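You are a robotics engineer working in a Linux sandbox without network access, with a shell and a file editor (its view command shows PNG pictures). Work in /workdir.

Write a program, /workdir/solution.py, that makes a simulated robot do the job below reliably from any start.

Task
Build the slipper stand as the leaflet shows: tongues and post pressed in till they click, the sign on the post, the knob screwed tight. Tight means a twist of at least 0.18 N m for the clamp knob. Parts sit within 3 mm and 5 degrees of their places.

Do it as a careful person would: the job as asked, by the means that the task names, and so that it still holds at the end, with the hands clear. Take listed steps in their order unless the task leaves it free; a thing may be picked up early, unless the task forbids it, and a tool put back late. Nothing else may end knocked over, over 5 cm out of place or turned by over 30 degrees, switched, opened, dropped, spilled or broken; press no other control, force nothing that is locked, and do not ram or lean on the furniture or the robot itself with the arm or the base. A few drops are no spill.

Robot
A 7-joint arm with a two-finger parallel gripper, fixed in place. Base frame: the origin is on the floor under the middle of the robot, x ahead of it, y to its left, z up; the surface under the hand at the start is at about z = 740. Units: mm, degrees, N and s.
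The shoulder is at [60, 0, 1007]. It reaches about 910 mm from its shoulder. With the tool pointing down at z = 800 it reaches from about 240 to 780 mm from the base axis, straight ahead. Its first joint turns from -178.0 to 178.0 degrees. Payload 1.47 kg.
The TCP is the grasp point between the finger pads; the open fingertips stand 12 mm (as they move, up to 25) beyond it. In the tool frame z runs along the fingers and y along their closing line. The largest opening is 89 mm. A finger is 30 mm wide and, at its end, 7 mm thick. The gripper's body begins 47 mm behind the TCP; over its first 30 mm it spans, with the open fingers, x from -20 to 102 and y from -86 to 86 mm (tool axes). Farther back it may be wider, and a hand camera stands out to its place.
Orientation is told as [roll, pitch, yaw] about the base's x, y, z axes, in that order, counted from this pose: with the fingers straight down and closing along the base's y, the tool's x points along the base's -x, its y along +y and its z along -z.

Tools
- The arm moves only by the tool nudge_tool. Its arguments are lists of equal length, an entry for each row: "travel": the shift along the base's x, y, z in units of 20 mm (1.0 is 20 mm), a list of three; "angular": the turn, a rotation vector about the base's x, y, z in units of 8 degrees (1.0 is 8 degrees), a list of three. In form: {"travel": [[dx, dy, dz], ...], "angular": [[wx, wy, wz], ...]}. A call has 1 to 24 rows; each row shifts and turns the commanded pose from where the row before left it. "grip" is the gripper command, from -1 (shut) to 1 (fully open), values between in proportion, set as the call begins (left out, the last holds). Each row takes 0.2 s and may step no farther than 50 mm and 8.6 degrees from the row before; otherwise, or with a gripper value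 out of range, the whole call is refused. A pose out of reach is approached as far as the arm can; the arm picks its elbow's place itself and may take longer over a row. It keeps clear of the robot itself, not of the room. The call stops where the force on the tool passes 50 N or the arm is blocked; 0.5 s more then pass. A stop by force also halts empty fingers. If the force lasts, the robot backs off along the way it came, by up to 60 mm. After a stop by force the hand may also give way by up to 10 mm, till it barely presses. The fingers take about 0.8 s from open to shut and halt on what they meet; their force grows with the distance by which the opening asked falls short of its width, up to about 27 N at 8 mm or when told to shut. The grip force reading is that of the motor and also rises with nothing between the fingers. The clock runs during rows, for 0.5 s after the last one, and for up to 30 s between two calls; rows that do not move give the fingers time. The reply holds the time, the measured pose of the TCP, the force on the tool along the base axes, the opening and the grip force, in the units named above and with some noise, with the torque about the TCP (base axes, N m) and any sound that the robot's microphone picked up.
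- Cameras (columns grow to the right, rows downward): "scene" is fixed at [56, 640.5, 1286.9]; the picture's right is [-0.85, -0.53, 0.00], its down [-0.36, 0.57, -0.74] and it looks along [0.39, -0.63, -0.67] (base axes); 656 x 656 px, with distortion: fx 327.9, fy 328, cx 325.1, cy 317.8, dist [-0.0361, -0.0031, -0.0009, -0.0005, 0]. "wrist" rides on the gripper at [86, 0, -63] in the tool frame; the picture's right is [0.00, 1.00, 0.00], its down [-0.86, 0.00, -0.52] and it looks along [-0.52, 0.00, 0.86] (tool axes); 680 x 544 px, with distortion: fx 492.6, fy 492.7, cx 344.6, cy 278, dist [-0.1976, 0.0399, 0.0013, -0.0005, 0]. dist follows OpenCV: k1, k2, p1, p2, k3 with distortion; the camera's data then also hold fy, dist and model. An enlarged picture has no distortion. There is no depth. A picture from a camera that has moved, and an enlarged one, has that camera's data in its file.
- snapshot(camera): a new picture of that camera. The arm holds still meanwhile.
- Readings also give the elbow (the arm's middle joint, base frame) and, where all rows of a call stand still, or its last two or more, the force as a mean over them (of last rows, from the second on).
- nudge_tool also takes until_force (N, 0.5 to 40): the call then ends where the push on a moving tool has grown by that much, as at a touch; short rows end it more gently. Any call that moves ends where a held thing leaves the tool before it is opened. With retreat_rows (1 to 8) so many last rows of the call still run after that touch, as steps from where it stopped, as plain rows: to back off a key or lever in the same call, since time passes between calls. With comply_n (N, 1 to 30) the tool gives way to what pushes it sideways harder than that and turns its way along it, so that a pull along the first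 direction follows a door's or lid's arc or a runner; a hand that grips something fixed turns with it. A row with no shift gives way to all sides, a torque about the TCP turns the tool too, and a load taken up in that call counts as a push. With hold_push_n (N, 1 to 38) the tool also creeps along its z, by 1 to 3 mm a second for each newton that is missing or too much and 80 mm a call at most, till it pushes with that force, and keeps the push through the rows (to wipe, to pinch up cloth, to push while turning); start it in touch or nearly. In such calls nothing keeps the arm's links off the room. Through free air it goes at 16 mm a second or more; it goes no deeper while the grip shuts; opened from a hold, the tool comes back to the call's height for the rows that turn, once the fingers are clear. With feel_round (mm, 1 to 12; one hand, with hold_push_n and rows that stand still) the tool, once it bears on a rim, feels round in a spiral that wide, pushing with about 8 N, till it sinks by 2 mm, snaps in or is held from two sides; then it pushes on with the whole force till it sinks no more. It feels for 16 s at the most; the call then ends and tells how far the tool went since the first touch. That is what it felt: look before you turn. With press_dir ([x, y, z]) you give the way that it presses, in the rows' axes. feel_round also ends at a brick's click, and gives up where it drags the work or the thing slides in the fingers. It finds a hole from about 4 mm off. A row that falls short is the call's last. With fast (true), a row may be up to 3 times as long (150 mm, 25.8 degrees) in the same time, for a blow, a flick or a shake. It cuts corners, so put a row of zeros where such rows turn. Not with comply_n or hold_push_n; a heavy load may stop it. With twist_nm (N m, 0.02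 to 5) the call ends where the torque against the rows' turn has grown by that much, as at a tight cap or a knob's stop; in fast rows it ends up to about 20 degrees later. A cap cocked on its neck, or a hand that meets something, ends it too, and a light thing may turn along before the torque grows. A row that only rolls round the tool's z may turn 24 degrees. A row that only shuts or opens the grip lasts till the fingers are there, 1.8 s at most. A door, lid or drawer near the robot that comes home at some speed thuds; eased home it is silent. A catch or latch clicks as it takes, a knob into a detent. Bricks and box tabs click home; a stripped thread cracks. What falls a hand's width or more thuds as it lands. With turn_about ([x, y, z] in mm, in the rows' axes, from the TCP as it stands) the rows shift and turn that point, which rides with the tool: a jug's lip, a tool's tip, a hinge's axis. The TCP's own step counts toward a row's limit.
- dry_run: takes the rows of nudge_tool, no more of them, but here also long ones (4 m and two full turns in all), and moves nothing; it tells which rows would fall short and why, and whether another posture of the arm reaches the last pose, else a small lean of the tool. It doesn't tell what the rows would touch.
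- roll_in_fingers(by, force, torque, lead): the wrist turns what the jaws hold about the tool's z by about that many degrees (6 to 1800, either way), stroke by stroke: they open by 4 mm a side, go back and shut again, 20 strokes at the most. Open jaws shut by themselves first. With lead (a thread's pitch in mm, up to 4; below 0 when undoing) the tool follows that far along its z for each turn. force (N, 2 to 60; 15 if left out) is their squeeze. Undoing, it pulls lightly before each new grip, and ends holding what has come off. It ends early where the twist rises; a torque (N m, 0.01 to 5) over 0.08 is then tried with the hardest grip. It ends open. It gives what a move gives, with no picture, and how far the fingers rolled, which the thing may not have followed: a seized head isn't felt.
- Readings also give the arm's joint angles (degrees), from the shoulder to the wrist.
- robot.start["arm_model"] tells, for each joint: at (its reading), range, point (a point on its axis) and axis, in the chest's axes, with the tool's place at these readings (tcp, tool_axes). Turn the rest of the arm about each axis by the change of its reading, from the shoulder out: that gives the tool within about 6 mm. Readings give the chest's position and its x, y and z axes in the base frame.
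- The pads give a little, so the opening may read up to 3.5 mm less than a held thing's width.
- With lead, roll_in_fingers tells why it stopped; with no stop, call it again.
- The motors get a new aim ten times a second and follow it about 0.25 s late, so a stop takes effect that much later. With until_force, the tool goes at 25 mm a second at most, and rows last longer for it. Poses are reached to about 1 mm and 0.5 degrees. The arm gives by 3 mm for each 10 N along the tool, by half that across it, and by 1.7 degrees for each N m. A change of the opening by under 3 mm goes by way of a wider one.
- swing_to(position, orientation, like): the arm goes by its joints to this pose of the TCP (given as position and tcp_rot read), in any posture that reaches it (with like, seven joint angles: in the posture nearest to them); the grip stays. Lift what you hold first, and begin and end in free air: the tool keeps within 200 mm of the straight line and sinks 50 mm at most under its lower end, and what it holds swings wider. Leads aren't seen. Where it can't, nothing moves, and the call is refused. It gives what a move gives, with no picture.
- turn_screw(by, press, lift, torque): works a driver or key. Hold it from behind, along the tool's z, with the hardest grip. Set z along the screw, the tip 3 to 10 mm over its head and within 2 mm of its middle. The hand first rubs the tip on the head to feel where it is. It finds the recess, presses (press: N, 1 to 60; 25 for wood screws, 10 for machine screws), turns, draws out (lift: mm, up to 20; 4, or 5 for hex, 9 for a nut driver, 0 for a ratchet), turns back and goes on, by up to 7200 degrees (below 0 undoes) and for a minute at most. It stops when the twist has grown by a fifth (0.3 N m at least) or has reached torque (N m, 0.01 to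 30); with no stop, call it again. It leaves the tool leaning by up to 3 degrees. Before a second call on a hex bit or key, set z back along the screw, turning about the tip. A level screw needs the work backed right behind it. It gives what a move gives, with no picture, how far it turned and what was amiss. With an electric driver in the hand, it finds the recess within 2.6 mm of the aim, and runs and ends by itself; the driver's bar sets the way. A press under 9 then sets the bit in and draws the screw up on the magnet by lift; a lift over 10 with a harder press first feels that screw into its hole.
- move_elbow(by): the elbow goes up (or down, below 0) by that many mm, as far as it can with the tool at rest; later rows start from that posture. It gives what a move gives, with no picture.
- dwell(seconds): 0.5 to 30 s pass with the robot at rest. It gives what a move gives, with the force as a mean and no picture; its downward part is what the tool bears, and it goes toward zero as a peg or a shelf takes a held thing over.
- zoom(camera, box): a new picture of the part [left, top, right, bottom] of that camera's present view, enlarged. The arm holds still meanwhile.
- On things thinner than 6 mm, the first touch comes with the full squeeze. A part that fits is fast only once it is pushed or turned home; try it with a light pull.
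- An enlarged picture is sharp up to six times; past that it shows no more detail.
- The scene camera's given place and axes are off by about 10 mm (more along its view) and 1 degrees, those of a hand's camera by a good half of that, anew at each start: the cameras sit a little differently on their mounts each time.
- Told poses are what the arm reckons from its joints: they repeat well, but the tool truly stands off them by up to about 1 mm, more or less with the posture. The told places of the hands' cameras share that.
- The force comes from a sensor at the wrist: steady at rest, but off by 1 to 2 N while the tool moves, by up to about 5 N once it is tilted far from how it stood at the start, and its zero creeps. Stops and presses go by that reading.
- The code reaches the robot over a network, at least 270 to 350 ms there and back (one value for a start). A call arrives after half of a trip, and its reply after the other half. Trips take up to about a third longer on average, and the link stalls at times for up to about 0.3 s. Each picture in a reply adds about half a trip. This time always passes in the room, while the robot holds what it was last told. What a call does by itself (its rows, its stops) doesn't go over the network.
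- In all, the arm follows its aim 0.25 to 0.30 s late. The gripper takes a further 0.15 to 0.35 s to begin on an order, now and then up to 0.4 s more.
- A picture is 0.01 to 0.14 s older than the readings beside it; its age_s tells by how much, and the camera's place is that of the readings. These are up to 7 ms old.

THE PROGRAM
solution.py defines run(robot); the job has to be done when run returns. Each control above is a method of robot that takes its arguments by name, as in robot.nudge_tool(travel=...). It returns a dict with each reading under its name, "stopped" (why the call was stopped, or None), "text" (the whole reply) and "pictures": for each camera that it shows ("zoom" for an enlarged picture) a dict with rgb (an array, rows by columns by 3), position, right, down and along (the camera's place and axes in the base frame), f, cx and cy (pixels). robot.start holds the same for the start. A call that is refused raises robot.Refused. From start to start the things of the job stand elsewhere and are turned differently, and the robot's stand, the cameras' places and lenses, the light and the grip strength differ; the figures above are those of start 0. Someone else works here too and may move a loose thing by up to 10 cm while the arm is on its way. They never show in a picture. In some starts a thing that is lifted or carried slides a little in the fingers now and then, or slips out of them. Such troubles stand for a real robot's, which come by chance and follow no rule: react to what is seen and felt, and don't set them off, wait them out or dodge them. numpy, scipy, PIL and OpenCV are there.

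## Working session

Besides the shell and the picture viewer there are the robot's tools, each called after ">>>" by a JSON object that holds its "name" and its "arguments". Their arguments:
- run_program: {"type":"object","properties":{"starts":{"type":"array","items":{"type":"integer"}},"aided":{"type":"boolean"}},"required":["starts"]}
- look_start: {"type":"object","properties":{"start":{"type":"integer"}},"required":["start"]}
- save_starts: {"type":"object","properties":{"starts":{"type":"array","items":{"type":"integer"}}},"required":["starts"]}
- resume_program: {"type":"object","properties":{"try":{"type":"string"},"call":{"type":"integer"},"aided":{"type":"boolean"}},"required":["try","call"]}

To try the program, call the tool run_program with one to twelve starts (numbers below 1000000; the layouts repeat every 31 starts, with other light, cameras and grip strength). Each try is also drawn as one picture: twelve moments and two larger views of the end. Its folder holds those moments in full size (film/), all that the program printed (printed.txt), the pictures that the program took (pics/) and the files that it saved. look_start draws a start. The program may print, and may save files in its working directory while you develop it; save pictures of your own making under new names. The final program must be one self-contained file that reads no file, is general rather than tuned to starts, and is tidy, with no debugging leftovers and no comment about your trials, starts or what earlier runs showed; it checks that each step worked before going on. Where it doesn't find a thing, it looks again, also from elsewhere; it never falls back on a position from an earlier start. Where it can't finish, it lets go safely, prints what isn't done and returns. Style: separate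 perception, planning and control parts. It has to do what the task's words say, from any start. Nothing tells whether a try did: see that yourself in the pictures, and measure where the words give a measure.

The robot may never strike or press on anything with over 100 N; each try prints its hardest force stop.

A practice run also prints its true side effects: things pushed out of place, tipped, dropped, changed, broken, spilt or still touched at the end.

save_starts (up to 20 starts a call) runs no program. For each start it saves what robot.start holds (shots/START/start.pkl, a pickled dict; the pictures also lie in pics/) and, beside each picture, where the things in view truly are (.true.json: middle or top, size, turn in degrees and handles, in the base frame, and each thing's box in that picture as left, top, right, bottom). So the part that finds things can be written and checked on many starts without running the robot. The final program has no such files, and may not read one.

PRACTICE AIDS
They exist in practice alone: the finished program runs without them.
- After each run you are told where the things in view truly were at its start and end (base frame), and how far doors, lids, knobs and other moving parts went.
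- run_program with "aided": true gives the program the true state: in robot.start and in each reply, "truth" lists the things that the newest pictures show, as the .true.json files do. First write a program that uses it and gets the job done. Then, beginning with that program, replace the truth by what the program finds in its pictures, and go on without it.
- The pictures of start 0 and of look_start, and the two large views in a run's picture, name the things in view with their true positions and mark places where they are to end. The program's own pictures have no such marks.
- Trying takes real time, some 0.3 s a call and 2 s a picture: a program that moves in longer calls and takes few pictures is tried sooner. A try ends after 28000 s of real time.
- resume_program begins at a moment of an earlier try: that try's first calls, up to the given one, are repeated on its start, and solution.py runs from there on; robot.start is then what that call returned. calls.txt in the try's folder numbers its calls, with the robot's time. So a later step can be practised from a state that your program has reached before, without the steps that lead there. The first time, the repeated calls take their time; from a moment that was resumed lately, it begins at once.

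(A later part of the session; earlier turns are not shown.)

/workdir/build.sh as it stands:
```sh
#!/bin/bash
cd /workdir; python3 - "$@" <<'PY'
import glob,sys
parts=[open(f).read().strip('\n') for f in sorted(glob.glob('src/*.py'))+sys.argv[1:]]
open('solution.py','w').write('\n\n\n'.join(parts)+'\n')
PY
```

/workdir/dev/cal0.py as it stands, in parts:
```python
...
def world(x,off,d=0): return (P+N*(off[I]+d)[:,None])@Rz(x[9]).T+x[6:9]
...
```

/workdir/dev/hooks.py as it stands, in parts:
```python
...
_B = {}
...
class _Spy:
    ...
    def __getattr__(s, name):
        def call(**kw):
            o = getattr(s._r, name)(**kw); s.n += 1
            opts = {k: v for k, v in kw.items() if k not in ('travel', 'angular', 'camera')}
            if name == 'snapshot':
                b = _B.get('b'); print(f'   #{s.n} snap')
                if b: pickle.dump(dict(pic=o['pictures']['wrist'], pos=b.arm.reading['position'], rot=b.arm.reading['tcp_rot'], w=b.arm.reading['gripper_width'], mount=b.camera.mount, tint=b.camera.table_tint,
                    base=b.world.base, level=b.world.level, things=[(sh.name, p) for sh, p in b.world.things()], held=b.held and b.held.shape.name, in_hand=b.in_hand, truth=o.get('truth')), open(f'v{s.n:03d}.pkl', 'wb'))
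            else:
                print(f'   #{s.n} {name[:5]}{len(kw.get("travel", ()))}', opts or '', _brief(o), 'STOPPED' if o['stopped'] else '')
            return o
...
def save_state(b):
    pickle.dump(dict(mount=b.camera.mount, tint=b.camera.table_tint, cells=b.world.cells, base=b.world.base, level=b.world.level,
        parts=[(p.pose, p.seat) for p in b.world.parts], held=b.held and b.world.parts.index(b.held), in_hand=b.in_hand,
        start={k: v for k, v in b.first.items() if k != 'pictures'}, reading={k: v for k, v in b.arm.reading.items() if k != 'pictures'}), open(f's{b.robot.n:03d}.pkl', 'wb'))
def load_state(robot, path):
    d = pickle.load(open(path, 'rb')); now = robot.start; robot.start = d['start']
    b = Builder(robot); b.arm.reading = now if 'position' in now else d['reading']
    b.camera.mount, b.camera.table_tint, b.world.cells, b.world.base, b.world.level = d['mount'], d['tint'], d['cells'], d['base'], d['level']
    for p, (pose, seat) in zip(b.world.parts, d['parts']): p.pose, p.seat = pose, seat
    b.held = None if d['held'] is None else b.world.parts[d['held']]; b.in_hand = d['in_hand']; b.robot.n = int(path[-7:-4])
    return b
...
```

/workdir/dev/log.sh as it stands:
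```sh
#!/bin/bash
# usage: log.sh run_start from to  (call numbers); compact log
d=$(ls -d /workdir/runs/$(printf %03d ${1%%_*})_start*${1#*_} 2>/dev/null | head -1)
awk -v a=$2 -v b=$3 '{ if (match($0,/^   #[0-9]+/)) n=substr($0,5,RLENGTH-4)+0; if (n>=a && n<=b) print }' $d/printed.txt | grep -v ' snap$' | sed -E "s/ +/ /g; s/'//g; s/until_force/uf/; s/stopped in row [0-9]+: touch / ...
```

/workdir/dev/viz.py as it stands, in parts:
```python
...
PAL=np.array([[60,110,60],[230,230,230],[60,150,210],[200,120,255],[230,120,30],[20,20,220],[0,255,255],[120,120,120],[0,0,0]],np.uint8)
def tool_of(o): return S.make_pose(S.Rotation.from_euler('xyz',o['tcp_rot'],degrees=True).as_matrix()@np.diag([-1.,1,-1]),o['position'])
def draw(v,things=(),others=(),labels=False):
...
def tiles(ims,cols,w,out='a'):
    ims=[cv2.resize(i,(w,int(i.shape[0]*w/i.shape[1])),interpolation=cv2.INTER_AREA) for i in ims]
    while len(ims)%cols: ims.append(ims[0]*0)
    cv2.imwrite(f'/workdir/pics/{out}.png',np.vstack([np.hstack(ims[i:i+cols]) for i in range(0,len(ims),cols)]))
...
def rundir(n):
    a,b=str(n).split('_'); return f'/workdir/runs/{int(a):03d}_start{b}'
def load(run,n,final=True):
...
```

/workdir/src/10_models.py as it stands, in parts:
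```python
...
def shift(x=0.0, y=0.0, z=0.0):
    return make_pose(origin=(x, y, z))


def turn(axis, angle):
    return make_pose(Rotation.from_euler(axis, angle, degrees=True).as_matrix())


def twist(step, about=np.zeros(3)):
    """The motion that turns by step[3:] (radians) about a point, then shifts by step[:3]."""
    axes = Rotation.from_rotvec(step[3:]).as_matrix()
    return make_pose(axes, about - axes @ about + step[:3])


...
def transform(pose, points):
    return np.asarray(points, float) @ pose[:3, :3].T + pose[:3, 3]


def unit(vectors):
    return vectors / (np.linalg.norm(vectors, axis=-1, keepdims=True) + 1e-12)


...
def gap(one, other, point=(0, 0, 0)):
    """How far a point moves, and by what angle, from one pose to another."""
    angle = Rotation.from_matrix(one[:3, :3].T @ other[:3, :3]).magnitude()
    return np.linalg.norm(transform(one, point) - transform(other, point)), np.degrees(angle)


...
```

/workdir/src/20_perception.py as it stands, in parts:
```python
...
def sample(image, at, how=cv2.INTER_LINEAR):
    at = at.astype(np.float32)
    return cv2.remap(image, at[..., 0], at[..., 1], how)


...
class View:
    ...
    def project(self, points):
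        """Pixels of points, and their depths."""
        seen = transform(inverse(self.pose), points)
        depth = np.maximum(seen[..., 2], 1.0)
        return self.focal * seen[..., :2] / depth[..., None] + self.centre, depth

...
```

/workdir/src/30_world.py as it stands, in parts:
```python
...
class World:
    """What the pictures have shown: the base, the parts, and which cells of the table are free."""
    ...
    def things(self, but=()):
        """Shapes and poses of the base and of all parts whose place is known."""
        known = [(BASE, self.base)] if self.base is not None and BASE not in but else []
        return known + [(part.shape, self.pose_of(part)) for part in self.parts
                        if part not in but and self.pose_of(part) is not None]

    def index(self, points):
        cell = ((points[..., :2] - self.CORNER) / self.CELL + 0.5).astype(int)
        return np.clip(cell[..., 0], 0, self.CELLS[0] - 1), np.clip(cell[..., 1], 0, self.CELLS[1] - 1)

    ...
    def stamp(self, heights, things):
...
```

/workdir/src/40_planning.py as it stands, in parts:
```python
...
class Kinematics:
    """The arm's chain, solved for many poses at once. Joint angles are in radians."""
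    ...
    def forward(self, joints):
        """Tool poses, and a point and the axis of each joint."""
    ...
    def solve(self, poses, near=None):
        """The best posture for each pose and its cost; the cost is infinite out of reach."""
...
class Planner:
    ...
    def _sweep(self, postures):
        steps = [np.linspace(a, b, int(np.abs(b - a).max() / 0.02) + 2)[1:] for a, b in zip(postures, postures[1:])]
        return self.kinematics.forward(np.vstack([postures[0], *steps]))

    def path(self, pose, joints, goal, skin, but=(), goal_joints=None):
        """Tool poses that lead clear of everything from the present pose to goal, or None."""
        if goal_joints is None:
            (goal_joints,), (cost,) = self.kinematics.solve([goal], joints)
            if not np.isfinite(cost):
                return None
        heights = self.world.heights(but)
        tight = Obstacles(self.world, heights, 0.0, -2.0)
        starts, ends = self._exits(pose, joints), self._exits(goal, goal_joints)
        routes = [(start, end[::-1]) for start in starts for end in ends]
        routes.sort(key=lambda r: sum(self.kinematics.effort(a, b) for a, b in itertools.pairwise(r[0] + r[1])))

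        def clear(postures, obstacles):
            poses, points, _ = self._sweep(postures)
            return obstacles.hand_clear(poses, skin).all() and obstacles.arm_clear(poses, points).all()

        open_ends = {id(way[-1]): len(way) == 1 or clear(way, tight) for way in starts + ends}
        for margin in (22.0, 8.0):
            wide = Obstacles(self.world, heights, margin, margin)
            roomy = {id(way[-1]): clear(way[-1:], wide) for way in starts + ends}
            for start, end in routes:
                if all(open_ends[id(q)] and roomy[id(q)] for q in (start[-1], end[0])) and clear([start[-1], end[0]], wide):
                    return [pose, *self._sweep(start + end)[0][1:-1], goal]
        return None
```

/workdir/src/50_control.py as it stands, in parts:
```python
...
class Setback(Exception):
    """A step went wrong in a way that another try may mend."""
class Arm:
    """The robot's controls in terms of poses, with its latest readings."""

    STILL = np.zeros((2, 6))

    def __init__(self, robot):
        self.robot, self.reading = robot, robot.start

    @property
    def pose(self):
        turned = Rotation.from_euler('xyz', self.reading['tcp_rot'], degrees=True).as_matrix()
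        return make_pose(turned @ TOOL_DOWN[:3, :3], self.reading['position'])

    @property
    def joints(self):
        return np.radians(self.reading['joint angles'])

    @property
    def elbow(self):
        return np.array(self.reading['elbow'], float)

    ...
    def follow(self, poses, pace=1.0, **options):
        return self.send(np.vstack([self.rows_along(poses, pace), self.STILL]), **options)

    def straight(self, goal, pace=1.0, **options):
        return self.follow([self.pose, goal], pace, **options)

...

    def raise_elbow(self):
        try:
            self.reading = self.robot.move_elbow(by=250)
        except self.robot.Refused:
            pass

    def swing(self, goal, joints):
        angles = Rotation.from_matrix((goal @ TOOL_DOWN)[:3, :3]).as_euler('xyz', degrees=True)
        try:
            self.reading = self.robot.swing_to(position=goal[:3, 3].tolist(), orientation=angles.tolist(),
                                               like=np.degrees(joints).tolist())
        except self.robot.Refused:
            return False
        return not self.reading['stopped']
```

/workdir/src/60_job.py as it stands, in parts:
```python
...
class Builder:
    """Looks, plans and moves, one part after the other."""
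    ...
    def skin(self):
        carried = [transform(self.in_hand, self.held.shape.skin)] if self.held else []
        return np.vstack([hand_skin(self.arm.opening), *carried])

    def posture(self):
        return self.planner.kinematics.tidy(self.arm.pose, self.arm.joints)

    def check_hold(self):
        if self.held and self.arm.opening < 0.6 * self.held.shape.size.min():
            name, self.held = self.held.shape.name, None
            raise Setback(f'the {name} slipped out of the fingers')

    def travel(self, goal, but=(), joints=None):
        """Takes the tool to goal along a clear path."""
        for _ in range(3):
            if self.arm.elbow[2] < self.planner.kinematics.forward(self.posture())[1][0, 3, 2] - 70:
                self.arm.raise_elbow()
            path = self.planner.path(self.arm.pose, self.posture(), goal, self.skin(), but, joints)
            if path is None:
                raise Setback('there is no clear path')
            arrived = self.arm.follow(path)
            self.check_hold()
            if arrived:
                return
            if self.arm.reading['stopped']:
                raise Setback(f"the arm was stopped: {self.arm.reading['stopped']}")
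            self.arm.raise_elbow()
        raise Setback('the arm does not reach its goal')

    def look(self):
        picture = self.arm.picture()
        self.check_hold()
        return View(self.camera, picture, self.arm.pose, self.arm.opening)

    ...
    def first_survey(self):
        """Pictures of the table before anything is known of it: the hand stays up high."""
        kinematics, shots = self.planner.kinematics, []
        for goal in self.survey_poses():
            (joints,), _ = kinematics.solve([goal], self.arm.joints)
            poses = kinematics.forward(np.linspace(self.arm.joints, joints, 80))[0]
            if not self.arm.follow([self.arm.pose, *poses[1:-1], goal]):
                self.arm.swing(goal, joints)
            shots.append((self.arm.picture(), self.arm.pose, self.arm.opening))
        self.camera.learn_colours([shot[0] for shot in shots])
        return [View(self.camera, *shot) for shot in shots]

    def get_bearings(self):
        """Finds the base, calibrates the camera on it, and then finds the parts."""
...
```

View /workdir/pics/a.png

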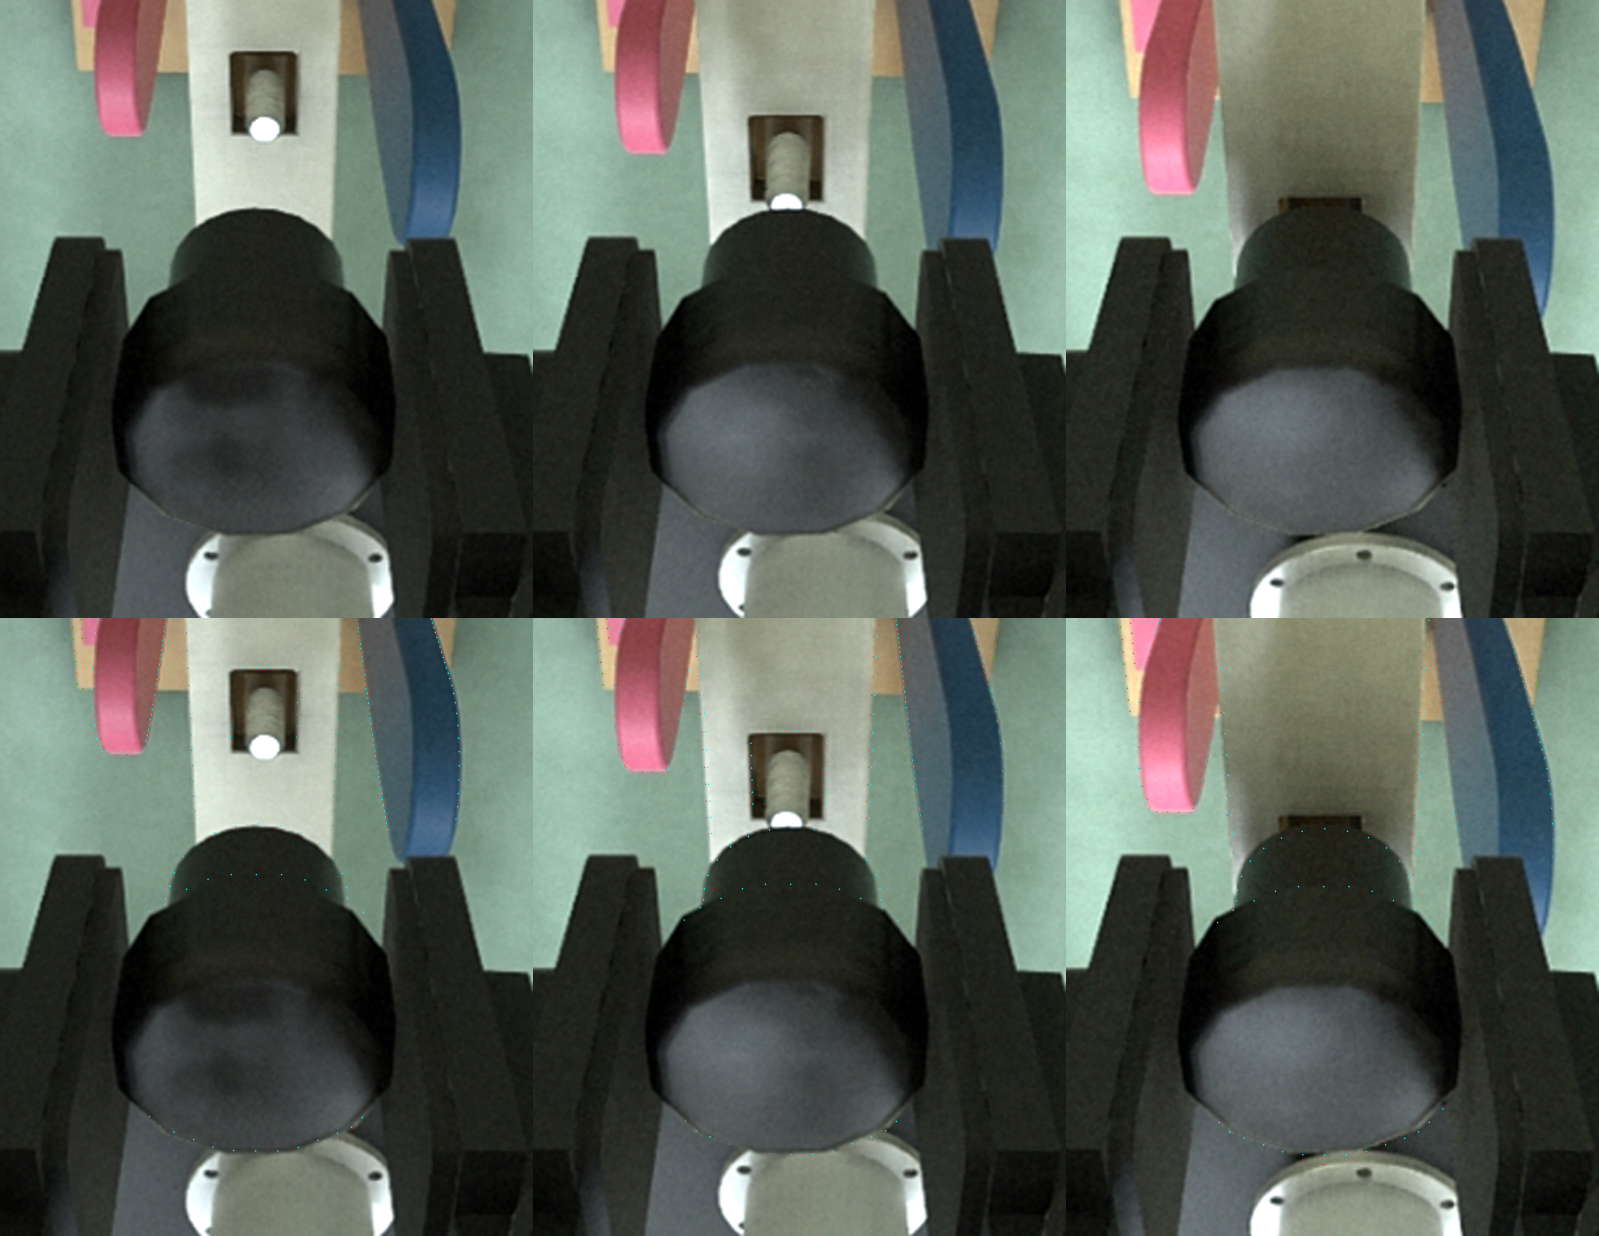

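```bash
cd /workdir; cat > dev/sign_face.py <<'EOF'
from viz import *
import glob
ims=[]
for run in ('16_37','16_31','16_32','16_33'):
    best=[]
    for f in sorted(glob.glob(rundir(run)+'/v*.pkl'))[3:60:1]:
        n=int(f[-7:-4]); d=pickle.load(open(f,'rb'))
        ps=[p for nm,p in d['things'] if nm=='sign']
        if not ps or d['tint'] is None: continue
        eye=np.array(d['pic']['position']); al=np.array(d['pic']['along'])
        for side in (1,-1):
            c=S.transform(ps[0],(0,side*12,18)); s=eye-c
            if S.unit(-s)@al>0.8: best.append((S.unit(s)@(ps[0][:3,1]*side)/np.linalg.norm(s),n,side))
    for side in (1,-1):
      for q,n,sd in sorted([b for b in best if b[2]==side],reverse=True)[:1]:
        v=load(run,n); p=[p for sh,p in v.things if sh is S.SIGN][0]
        xs,zs=np.meshgrid(np.arange(-60,60,.25),np.arange(41,-5,-.25))
        pts=S.transform(p,np.dstack([-side*xs,np.full_like(xs,side*12),zs]))
        im=S.sample(v.image,v.project(pts)[0]); im=np.clip(im[...,::-1]*150/v.level,0,255).astype(np.uint8).copy()
        cv2.putText(im,f'{run} {n} {side}',(2,14),0,.5,(0,255,255),1); ims.append(im)
tiles(ims,2,480)
EOF
cd dev; python3 sign_face.py; cd ..; cat > dev/run_b.py <<'EOF'
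def run(robot):
    b = load_state(robot, '/workdir/runs/016_start32/s074.pkl'); arm = b.arm
    arm.straight(shift(z=40) @ arm.pose)
    for k in range(2):
        pose = arm.pose; tidy = b.posture(); print('tidy', np.degrees(tidy))
        n = int(np.degrees(np.abs(tidy - arm.joints).max()) / 25) + 1
        for like in np.linspace(arm.joints, tidy, n + 1)[1:]:
            print('like', np.degrees(like)); print(arm.swing(pose, like))
        arm.follow([arm.pose @ turn('z', -a) for a in range(0, 1, 1)] + [twist(np.r_[0, 0, 0, 0, 0, -np.radians(a)], arm.pose[:3, 3]) @ arm.pose for a in range(0, 180, 10)])
EOF
./build.sh dev/hooks.py dev/run_b.py
```

```text
(no output)
```

View /workdir/pics/a.png

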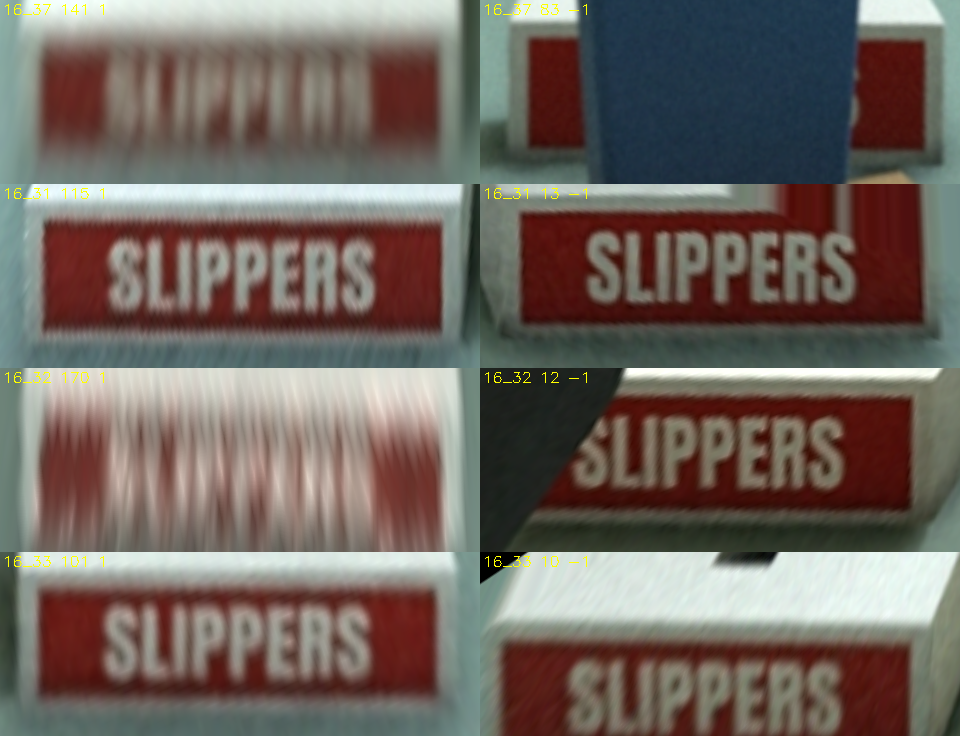

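>>> {"name": "resume_program", "arguments": {"try": "016_start32", "call": 88, "aided": true}}

```text
start 32: the program ran to its end; ended at 245 s after 11 calls; force stops 0; side effects: none; picture: runs/017_start32/film.png
truly, at the start (base frame, mm): slipper stand base middle [639.0, -98.0, 753.0], turned -88.0 degrees; slipper sign middle [476.0, -254.0, 758.0], turned -101.0 degrees; short tongue middle [631.0, -406.0, 746.0], turned -73.0 degrees; short tongue middle [573.0, 91.0, 746.0], turned -103.0 degrees; long tongue middle [753.0, 143.0, 746.0], turned -85.0 degrees; long tongue middle [649.0, -313.0, 746.0], turned -91.0 degrees; stand post middle [750.0, -121.0, 749.0], turned -179.0 degrees; clamp knob middle [695.0, 221.0, 754.0], turned 167.0 degrees; small nine tile middle [500.0, 255.0, 749.0], turned -78.0 degrees; small two tile middle [575.0, 255.0, 749.0], turned -65.0 degrees
truly, at the end (base frame, mm): slipper stand base middle [639.0, -98.0, 753.0], turned -88.0 degrees; slipper sign middle [476.0, -254.0, 758.0], turned -101.0 degrees; short tongue middle [631.0, -406.0, 746.0], turned -73.0 degrees; short tongue middle [573.0, 91.0, 746.0], turned -103.0 degrees; long tongue middle [683.0, -162.0, 840.0], turned -86.0 degrees; long tongue middle [678.0, -30.0, 840.0], turned -87.0 degrees; stand post middle [491.0, -411.0, 749.0], turned 130.0 degrees; clamp knob middle [695.0, 221.0, 754.0], turned 167.0 degrees; slipper stand leaflet middle [883.0, -376.0, 873.0], turned -90.0 degrees
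 [-7.2, 45.9, 41.0] force: [-0.2, -0.5, -0.1] w: 49.9 g: 0.1 q: [23.5, 82.1, -91.8, 89.2, 39.5, 72.3, 76.2] 
   #80 nudge1  t: 236.4 [487.4, -411.5, 920.0] [-7.2, 45.9, 41.0] mf: [-0.19, -0.49, -0.06] w: 49.9 g: 0.1 q: [23.5, 82.1, -91.8, 89.2, 39.5, 72.2, 76.2] 
tidy [-24.15  32.39  -5.15  88.66 -44.52  74.99 125.56]
like [ 11.59  69.67 -70.14  89.07  18.5   72.9   88.54]
   #81 swing0 {'position': [487.4, -411.5, 920.0], 'orientation': [-7.199999999999994, 45.89999999999999, 40.99999999999999], 'like': [11.588709566168543, 69.67231292487331, -70.13767883644636, 89.06611478884001, 18.49599534657774, 72.89775677491785, 88.53908366785888]} t: 238.1 [487.8, -411.5, 919.2] [-7.3, 45.8, 40.8] force: [-0.1, -0.4, 0.0] w: 49.9 g: 0.0 q: [21.7, 63.6, -76.0, 90.9, 15.8, 64.0, 90.0] 
True
like [ -0.32  57.24 -48.48  88.93  -2.51  73.6  100.88]
   #82 swing0 {'position': [487.4, -411.5, 920.0], 'orientation': [-7.199999999999994, 45.89999999999999, 40.99999999999999], 'like': [-0.32258086766291594, 57.244625849746626, -48.4753576728927, 88.93222957768002, -2.508009306844521, 73.59551354983569, 100.87816733571776]} t: 239.7 [488.1, -411.5, 920.3] [-7.2, 46.0, 40.8] force: [-0.2, -0.7, 0.1] w: 49.9 g: 0.1 q: [10.5, 44.6, -53.2, 90.7, -13.4, 63.9, 108.2] 
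True
like [-12.23  44.82 -26.81  88.8  -23.51  74.29 113.22]
   #83 swing0 {'position': [487.4, -411.5, 920.0], 'orientation': [-7.199999999999994, 45.89999999999999, 40.99999999999999], 'like': [-12.233871301494375, 44.81693877461994, -26.813036509339057, 88.79834436652004, -23.51201396026678, 74.29327032475352, 113.21725100357664]} t: 241.2 [487.8, -411.0, 920.6] [-7.0, 45.7, 41.1] force: [-0.3, -0.5, -0.1] w: 49.9 g: 0.0 q: [-4.5, 35.8, -31.3, 89.8, -30.2, 68.5, 118.0] 
True
like [-24.15  32.39  -5.15  88.66 -44.52  74.99 125.56]
   #84 swing0 {'position': [487.4, -411.5, 920.0], 'orientation': [-7.199999999999994, 45.89999999999999, 40.99999999999999], 'like': [-24.145161735325832, 32.38925169949326, -5.150715345785404, 88.66445915536005, -44.516018613689035, 74.99102709967137, 125.55633467143551]} t: 242.9 [487.5, -411.2, 920.4] [-7.0, 45.8, 41.1] force: [-0.3, -0.7, -0.1] w: 49.9 g: 0.0 q: [-23.9, 32.4, -5.5, 88.6, -44.2, 75.0, 125.3] 
True
   #85 nudge24  t: 245.0 [487.1, -411.2, 919.2] [-7.4, 45.8, 4.2] force: [-0.3, -0.5, -0.1] w: 49.9 g: 0.1 q: [-27.2, 67.3, -10.8, 27.4, -25.8, 116.3, 133.2] out of reach, approached as far as the arm can: row 6 (row 6: the arm is stretched; short by 0.0 mm and 6.0 degrees)
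```

```bash
cd /workdir; cat > dev/t_sw.py <<'EOF'
from viz import *
d=pickle.load(open('/workdir/runs/016_start32/s074.pkl','rb')); K=S.Kinematics(d['start'])
qs=np.radians([[23.5, 82.1, -91.8, 89.2, 39.5, 72.2, 76.2],[21.7, 63.6, -76.0, 90.9, 15.8, 64.0, 90.0],[10.5, 44.6, -53.2, 90.7, -13.4, 63.9, 108.2],[-4.5, 35.8, -31.3, 89.8, -30.2, 68.5, 118.0],[-23.9, 32.4, -5.5, 88.6, -44.2, 75.0, 125.3]])
for a,b in zip(qs,qs[1:]):
    P=K.forward(np.array([a,(a+b)/2,b]))[0]; print(P[1,:3,3]-(P[0,:3,3]+P[2,:3,3])/2, S.gap(P[0],P[1]))
print(d['start']['arm_model']['range'])
EOF
cd dev; python3 t_sw.py; head -12 ../runs/017_start32/printed.txt | cut -c1-100,330-600
```

```text
[-7.59 -3.34 -1.05] (np.float64(8.23561926701407), np.float64(1.5631467472040206))
[ -9.64  -1.87 -11.32] (np.float64(14.658866510912091), np.float64(2.4338865861254857))
[-3.47  0.27 -8.31] (np.float64(9.222723179543904), np.float64(1.3240176996021311))
[-2.08  1.07 -7.41] (np.float64(7.727758692240264), np.float64(1.0205015601688796))
[[-175.0, 175.0], [-116.0, 118.0], [-175.0, 175.0], [-3.0, 181.0], [-175.0, 175.0], [-95.0, 178.0], [-175.0, 175.0]]
   #75 nudge4  t: 224.3 [487.6, -411.3, 920.4] [-7.0, 45.8, -148.9] mf: [-0.16, -0.01, 0.17] w: 49.9
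tidy [ -62.16   32.05    3.23   88.97   45.51   75.11 -112.1 ]
like [-89.85  43.88  42.28  90.86  18.04  66.44 -96.23]
   #76 swing0 {'position': [487.6, -411.3, 920.4], 'orientation': [-7.00000000000001, 45.800000000000, 0.2] w: 49.9 g: 0.0 q: [-92.4, 39.8, 43.9, 90.7, 21.8, 65.4, -99.2] 
True
like [ -76.     37.97   22.76   89.91   31.77   70.78 -104.17]
   #77 swing0 {'position': [487.6, -411.3, 920.4], 'orientation': [-7.00000000000001, 45.800000000000.1, -0.2] w: 49.9 g: 0.1 q: [-77.6, 34.0, 23.6, 89.7, 34.9, 70.0, -106.7] 
True
like [ -62.16   32.05    3.23   88.97   45.51   75.11 -112.1 ]
   #78 swing0 {'position': [487.6, -411.3, 920.4], 'orientation': [-7.00000000000001, 45.80000000000.1, 0.0] w: 49.9 g: 0.0 q: [-62.4, 32.1, 3.5, 89.0, 45.3, 75.1, -112.3] 
True
   #79 nudge24  t: 235.4 [487.3, -411.8, 920.0] [-7.2, 45.9, 41.0] force: [-0.2, -0.5, -0.1] w: 49.9
```

```bash
cd /workdir; python3 - <<'EOF'
p='src/40_planning.py'; s=open(p).read()
s=s.replace('''        """Tool poses that lead clear of everything from the present pose to goal, or None."""''','''        """A way from the present pose to goal that is clear of everything, or None.

        It has three stretches: tool poses that lead up, postures that lead across, and tool poses that lead down.
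        """''')
s=s.replace('''                    return [pose, *self._sweep(start + end)[0][1:-1], goal]
''','''                    return self._sweep(start)[0][1:], (start[-1], end[0]), [*self._sweep(end)[0][1:-1], goal]
''')
s=s.replace('''    def path(self, pose, joints, goal, skin, but=(), goal_joints=None):''','''    def path(self, pose, joints, goal, skin):''')
s=s.replace('''        if goal_joints is None:
            (goal_joints,), (cost,) = self.kinematics.solve([goal], joints)
            if not np.isfinite(cost):
                return None
        heights = self.world.heights(but)
''','''        (goal_joints,), (cost,) = self.kinematics.solve([goal], joints)
        if not np.isfinite(cost):
            return None
        heights = self.world.heights()
''')
open(p,'w').write(s)

p='src/60_job.py'; s=open(p).read()
a=s.index('    def travel(self'); b=s.index('    def look(self')
s=s[:a]+'''    def check_move(self, arrived):
        self.check_hold()
        if not arrived:
            raise Setback(f"the arm fell short: {self.arm.reading['stopped'] or 'out of reach'}")

    def cross(self, start, end):
        """Goes from one posture to another by the joints, in short legs so that the elbow stays up."""
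        arm, kinematics = self.arm, self.planner.kinematics
        legs = int(np.degrees(np.abs(end - start).max()) / 60) + 1
        for before, after in itertools.pairwise(np.linspace(start, end, legs + 1)):
            poses = kinematics.forward(np.linspace(before, after, 12))[0]
            arrived = arm.swing(poses[-1], after)
            self.check_move(arm.follow([arm.pose, *poses[1:]]) if arrived is None else arrived)

    def travel(self, goal):
        """Takes the tool to goal along a clear path."""
        arm = self.arm
        path = self.planner.path(arm.pose, self.posture(), goal, self.skin())
        if path is None:
            raise Setback('there is no clear path')
        rise, across, descent = path
        if len(rise):
            self.check_move(arm.follow([arm.pose, *rise]))
        self.cross(*across)
        if len(descent) > 1:
            self.check_move(arm.follow([arm.pose, *descent]))

'''+s[b:]
s=s.replace('''            poses = kinematics.forward(np.linspace(self.arm.joints, joints, 80))[0]
            if not self.arm.follow([self.arm.pose, *poses[1:-1], goal]):
                self.arm.swing(goal, joints)
''','''            self.cross(self.arm.joints, joints)
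''')
open(p,'w').write(s)

p='src/50_control.py'; s=open(p).read()
a=s.index('    def raise_elbow'); b=s.index('    def swing')
s=s[:a]+s[b:]
s=s.replace('''    def swing(self, goal, joints):
''','''    def swing(self, goal, joints):
        """Goes to goal in the posture nearest to joints; tells whether it got there, or None if refused."""
''').replace('''        except self.robot.Refused:
            return False''','''        except self.robot.Refused:
            return None''')
s=s.replace('''    @property
    def elbow(self):
        return np.array(self.reading['elbow'], float)

''','')
open(p,'w').write(s)

p='dev/hooks.py'; s=open(p).read()
s=s.replace("if k not in ('travel', 'angular', 'camera')}","if k not in ('travel', 'angular', 'camera', 'position', 'orientation', 'like')}")
s=s.replace("            o = getattr(s._r, name)(**kw); s.n += 1\n","            try: o = getattr(s._r, name)(**kw)\n            except s.Refused as e: print('   REFUSED', name, kw if name == 'swing_to' else '', e); raise\n            s.n += 1\n")
open(p,'w').write(s)
EOF
cat > dev/run_c.py <<'EOF'
def run(robot):
    b = Builder(robot)
    b.get_bearings(); save_state(b)
    import sys; sys.stdout.flush()
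EOF
cat > dev/quiet.py <<'EOF'
import builtins
_log = open('log.txt', 'w')
def print(*a, **k):
    builtins.print(*a, file=_log, flush=True)
    if a and isinstance(a[0], str) and a[0].startswith(('setback', 'not done', 'the stand', 'NOTE')): builtins.print(f"[{_B['b'].robot.n}]", *a)
EOF
sed -i 's|\$d/printed.txt|$(ls $d/log.txt $d/printed.txt 2>/dev/null \| head -1)|' dev/log.sh
./build.sh dev/hooks.py dev/quiet.py dev/run_c.py; python3 -c "import solution"; rm -f log.txt
```

```text
(no output)
```

>>> {"name": "run_program", "arguments": {"starts": [0,1,2], "aided": true}}

```text
start 0: the program ran to its end; ended at 39 s after 22 calls; force stops 0; side effects: none; picture: runs/018_start0/film.png
truly, at the start (base frame, mm): slipper stand base middle [685.0, 95.0, 753.0], turned -82.0 degrees; slipper sign middle [476.0, -49.0, 758.0], turned 147.0 degrees; short tongue middle [680.0, -199.0, 746.0], turned -79.0 degrees; short tongue middle [703.0, 280.0, 746.0], turned -92.0 degrees; long tongue middle [626.0, 367.0, 746.0], turned -77.0 degrees; long tongue middle [715.0, -101.0, 746.0], turned -97.0 degrees; stand post middle [812.0, 107.0, 749.0], turned 179.0 degrees; clamp knob middle [498.0, 245.0, 754.0], turned -51.0 degrees; small nine tile middle [550.0, 455.0, 749.0], turned -78.0 degrees; small zero tile middle [550.0, 530.0, 749.0], turned -155.0 degrees; small two tile middle [625.0, 455.0, 749.0], turned -65.0 degrees; small six tile middle [625.0, 530.0, 749.0], turned -105.0 degrees; small seven tile middle [550.0, 600.0, 749.0], turned -70.0 degrees
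truly, at the end (base frame, mm): slipper stand base middle [685.0, 95.0, 753.0], turned -82.0 degrees; slipper sign middle [476.0, -49.0, 758.0], turned 147.0 degrees; short tongue middle [680.0, -199.0, 746.0], turned -79.0 degrees; short tongue middle [703.0, 280.0, 746.0], turned -92.0 degrees; long tongue middle [626.0, 367.0, 746.0], turned -77.0 degrees; long tongue middle [715.0, -101.0, 746.0], turned -97.0 degrees; stand post middle [812.0, 107.0, 749.0], turned 179.0 degrees; clamp knob middle [498.0, 245.0, 754.0], turned -51.0 degrees; slipper stand leaflet middle [940.0, -194.0, 873.0], turned -89.0 degrees; small two tile middle [625.0, 455.0, 749.0], turned -65.0 degrees; small nine tile middle [550.0, 455.0, 749.0], turned -78.0 degrees

start 1: the program ran to its end; ended at 41 s after 22 calls; force stops 0; side effects: none; picture: runs/018_start1/film.png
truly, at the start (base frame, mm): slipper stand base middle [639.0, -98.0, 753.0], turned -88.0 degrees; slipper sign middle [476.0, -254.0, 758.0], turned -101.0 degrees; short tongue middle [631.0, -406.0, 746.0], turned -73.0 degrees; short tongue middle [573.0, 91.0, 746.0], turned -103.0 degrees; long tongue middle [753.0, 143.0, 746.0], turned -85.0 degrees; long tongue middle [649.0, -313.0, 746.0], turned -91.0 degrees; stand post middle [750.0, -121.0, 749.0], turned -179.0 degrees; clamp knob middle [695.0, 221.0, 754.0], turned 167.0 degrees
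truly, at the end (base frame, mm): slipper stand base middle [639.0, -98.0, 753.0], turned -88.0 degrees; slipper sign middle [476.0, -254.0, 758.0], turned -101.0 degrees; short tongue middle [631.0, -406.0, 746.0], turned -73.0 degrees; short tongue middle [573.0, 91.0, 746.0], turned -103.0 degrees; long tongue middle [753.0, 143.0, 746.0], turned -85.0 degrees; long tongue middle [649.0, -313.0, 746.0], turned -91.0 degrees; stand post middle [750.0, -121.0, 749.0], turned -179.0 degrees; clamp knob middle [695.0, 221.0, 754.0], turned 167.0 degrees; small two tile middle [575.0, 255.0, 749.0], turned -65.0 degrees; small nine tile middle [500.0, 255.0, 749.0], turned -78.0 degrees; slipper stand leaflet middle [883.0, -376.0, 873.0], turned -90.0 degrees

start 2: the program ran to its end; ended at 40 s after 23 calls; force stops 0; side effects: none; picture: runs/018_start2/film.png
truly, at the start (base frame, mm): slipper stand base middle [635.0, -105.0, 753.0], turned -86.0 degrees; slipper sign middle [434.0, -35.0, 758.0], turned -164.0 degrees; short tongue middle [567.0, -419.0, 746.0], turned -85.0 degrees; short tongue middle [652.0, 67.0, 746.0], turned -86.0 degrees; long tongue middle [644.0, 150.0, 746.0], turned -84.0 degrees; long tongue middle [664.0, -299.0, 746.0], turned -98.0 degrees; stand post middle [755.0, -111.0, 749.0], turned -180.0 degrees; clamp knob middle [435.0, 64.0, 754.0], turned 32.0 degrees
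truly, at the end (base frame, mm): slipper stand base middle [635.0, -105.0, 753.0], turned -86.0 degrees; slipper sign middle [434.0, -35.0, 758.0], turned -164.0 degrees; short tongue middle [567.0, -419.0, 746.0], turned -85.0 degrees; short tongue middle [652.0, 67.0, 746.0], turned -86.0 degrees; long tongue middle [644.0, 150.0, 746.0], turned -84.0 degrees; long tongue middle [664.0, -299.0, 746.0], turned -98.0 degrees; stand post middle [755.0, -111.0, 749.0], turned -180.0 degrees; clamp knob middle [435.0, 64.0, 754.0], turned 32.0 degrees; small two tile middle [575.0, 255.0, 749.0], turned -65.0 degrees; small nine tile middle [500.0, 255.0, 749.0], turned -78.0 degrees; slipper stand leaflet middle [888.0, -389.0, 873.0], turned -91.0 degrees
```

```bash
cd /workdir; ls runs/018_start0; dev/log.sh 18_0 0 40 220
```

```text
calls.txt
film
film.png
log.txt
pics
printed.txt
s022.pkl
solution.py
v004.pkl
v006.pkl
v008.pkl
v011.pkl
v016.pkl
v019.pkl
v022.pkl
 #1 swing0 [409.5, 302.6, 1101.8] [11.9, -1.4, -49.5] force: [0.3, 0.1, 0.6] w: 88.8 q: [38.3, -12.8, 2.9, 111.7, -0.9, 69.1, -89.2] 
 #2 swing0 [397.7, 269.5, 1118.3] [18.5, 15.8, -96.5] force: [-0.4, 0.6, 0.8] w: 88.8 q: [37.8, -27.4, 1.7, 126.7, -2.4, 56.7, -40.6] 
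 #3 swing0 [381.5, 238.7, 1125.3] [0.1, 36.1, -147.9] force: [-0.3, 0.4, 0.6] w: 88.8 q: [36.1, -41.9, 1.6, 141.3, -3.3, 44.7, 7.2] 
 #5 swing0 [450.2, -0.5, 1124.8] [-0.1, 36.0, 180.0] force: [-0.1, 0.5, 0.5] w: 88.8 q: [4.9, -44.3, -3.8, 142.7, -4.6, 45.6, 3.5] 
 #7 swing0 [381.4, -239.3, 1125.0] [-0.1, 36.2, 148.0] force: [-0.1, 0.3, 0.0] w: 88.8 q: [-31.8, -42.1, -4.9, 141.5, -0.8, 44.4, -4.2] 
 fit get_bearings base d [-1.2 -1.06 -0. -0. 0. -0.1 ] seen 0.67 agree 0.51
 find_parts 1.7s [(long tongue, ([629.1, 374.3, 746.0], [0.0, -1.0, -0.0])), (long tongue, ([721.4, -95.9, 746.0], [0.0, -1.0, -0.0])), (post, None), (short tongue, ([689.5, -193.6, 746.0], [-0.0, -1.0, 0.0])), (short to
 #9 swing0 [557.6, -106.7, 1059.5] [-1.2, 24.0, 137.3] force: [0.2, 0.1, -0.1] w: 88.8 q: [-7.8, -9.7, 0.2, 119.5, -16.2, 50.5, 43.0] 
 #10 swing0 [652.0, 145.1, 937.0] [0.3, 31.0, 128.5] force: [0.1, 0.5, -0.5] w: 88.8 q: [21.4, 22.8, 2.0, 97.3, -37.2, 57.3, 94.6] 
 #12 swing0 [640.1, 116.2, 916.6] [9.3, 12.6, 159.4] force: [0.2, 0.5, 0.2] w: 88.8 q: [15.7, 22.5, 0.7, 97.7, -18.4, 56.6, 47.6] 
 #13 swing0 [637.0, 95.5, 909.5] [-0.1, 3.4, -171.5] force: [-0.1, 0.4, 0.1] w: 88.8 q: [8.8, 22.4, 0.7, 98.1, -0.3, 56.2, 1.1] 
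 #14 swing0 [646.0, 76.8, 917.5] [-9.2, 13.1, -142.4] force: [-0.2, 0.0, 0.5] w: 88.8 q: [2.3, 21.8, 0.3, 98.8, 18.3, 55.4, -46.0] 
 #15 swing0 [666.0, 50.0, 937.6] [0.0, 31.2, -111.9] force: [0.4, 0.0, 0.8] w: 88.8 q: [-3.8, 21.7, -0.6, 99.1, 37.2, 55.2, -93.2] 
 #17 swing0 [686.6, 87.6, 937.7] [-7.7, 16.4, -131.1] force: [-0.2, 0.0, 0.4] w: 88.8 q: [3.8, 28.8, -1.8, 85.4, 20.6, 61.7, -56.9] 
 #18 swing0 [709.3, 112.7, 943.9] [0.0, 5.0, -151.6] force: [0.0, -0.1, -0.1] w: 88.8 q: [9.8, 35.5, -0.7, 72.3, 2.2, 67.4, -19.9] 
 #20 swing0 [682.8, 162.1, 961.1] [-13.4, 34.5, -145.1] force: [0.0, -0.2, 0.5] w: 88.8 q: [7.5, 19.6, 0.7, 102.3, 43.4, 41.2, -60.3] 
 #21 swing0 [602.2, 55.6, 919.2] [0.0, 45.0, -152.0] force: [0.0, 0.2, 0.6] w: 88.8 q: [5.8, 3.6, 1.2, 132.3, 85.9, 14.8, -101.1] 
 find_parts 3.7s [(long tongue, ([630.1, 366.0, 746.5], [0.0, -1.0, -0.0])), (long tongue, ([715.8, -102.1, 746.5], [0.0, -1.0, -0.0])), (post, ([812.9, 105.5, 749.5], [-0.0, -1.0, 0.0])), (short tongue, ([681.2, -198.9,
 get_bearings 9.6s (array([ 5.9 , -1.95, 1.73, -0.56, 0.08, 0.14]), array([685.38, 94.61, 766.52, 0. , -0. , -82.75]))
```

```bash
cd /workdir; cat > dev/maps.py <<'EOF'
from viz import *
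def world_of(f):
    d=pickle.load(open(f,'rb')); w=S.World(d['level']); w.cells=d['cells']; w.base=d['base']
    for p,(pose,seat) in zip(w.parts,d['parts']): p.pose,p.seat=pose,seat
    return w,d
def draw_world(w,extra=()):
    im=np.array([[40,40,40],[90,150,90],[90,130,130],[30,30,200]],np.uint8)[w.cells]
    h=w.stamp(np.zeros(w.CELLS,np.float32),w.things()); im[h>0]=np.clip((h[h>0]-740)*4+100,0,255)[:,None]
    h=w.stamp(np.zeros(w.CELLS,np.float32),extra); im[h>0]=(255,200,0)
    return im[::-1,::-1].copy()
if __name__=='__main__':
    tiles([draw_world(world_of(sorted(glob.glob(rundir(r)+'/s*.pkl'))[0])[0]) for r in sys.argv[1:]],2,800)
EOF
cd dev; python3 maps.py 18_0 18_1 18_2 16_37; python3 -c "
import json;d=json.load(open('/workdir/shots/0/pics/000_scene.true.json'));print(str(d)[:900])"
```

```text
{'time_s': 0.0, 'things': [{'name': 'slipper stand base', 'centre': [685.0, 95.0, 753.0], 'size': [240.0, 150.0, 26.0], 'yaw': -82.0, 'tilt': 0, 'foot_top_z': [740.0, 766.0], 'box': [193, 244, 286, 305]}, {'name': 'slipper sign', 'centre': [476.0, -49.0, 758.0], 'size': [110.0, 24.0, 36.0], 'yaw': 147.0, 'tilt': 0, 'foot_top_z': [740.0, 776.0], 'box': [318, 254, 341, 284]}, {'name': 'short tongue', 'centre': [680.0, -199.0, 746.0], 'size': [44.0, 12.0, 131.0], 'yaw': -79.0, 'tilt': 90, 'foot_top_z': [740.0, 752.0], 'box': [285, 227, 321, 240]}, {'name': 'short tongue', 'centre': [703.0, 280.0, 746.0], 'size': [44.0, 12.0, 131.0], 'yaw': -92.0, 'tilt': 90, 'foot_top_z': [740.0, 752.0], 'box': [169, 293, 208, 319]}, {'name': 'long tongue', 'centre': [626.0, 367.0, 746.0], 'size': [52.0, 12.0, 181.0], 'yaw': -77.0, 'tilt': 90, 'foot_top_z': [740.0, 752.0], 'box': [147, 321, 218, 352]}, {'na
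```

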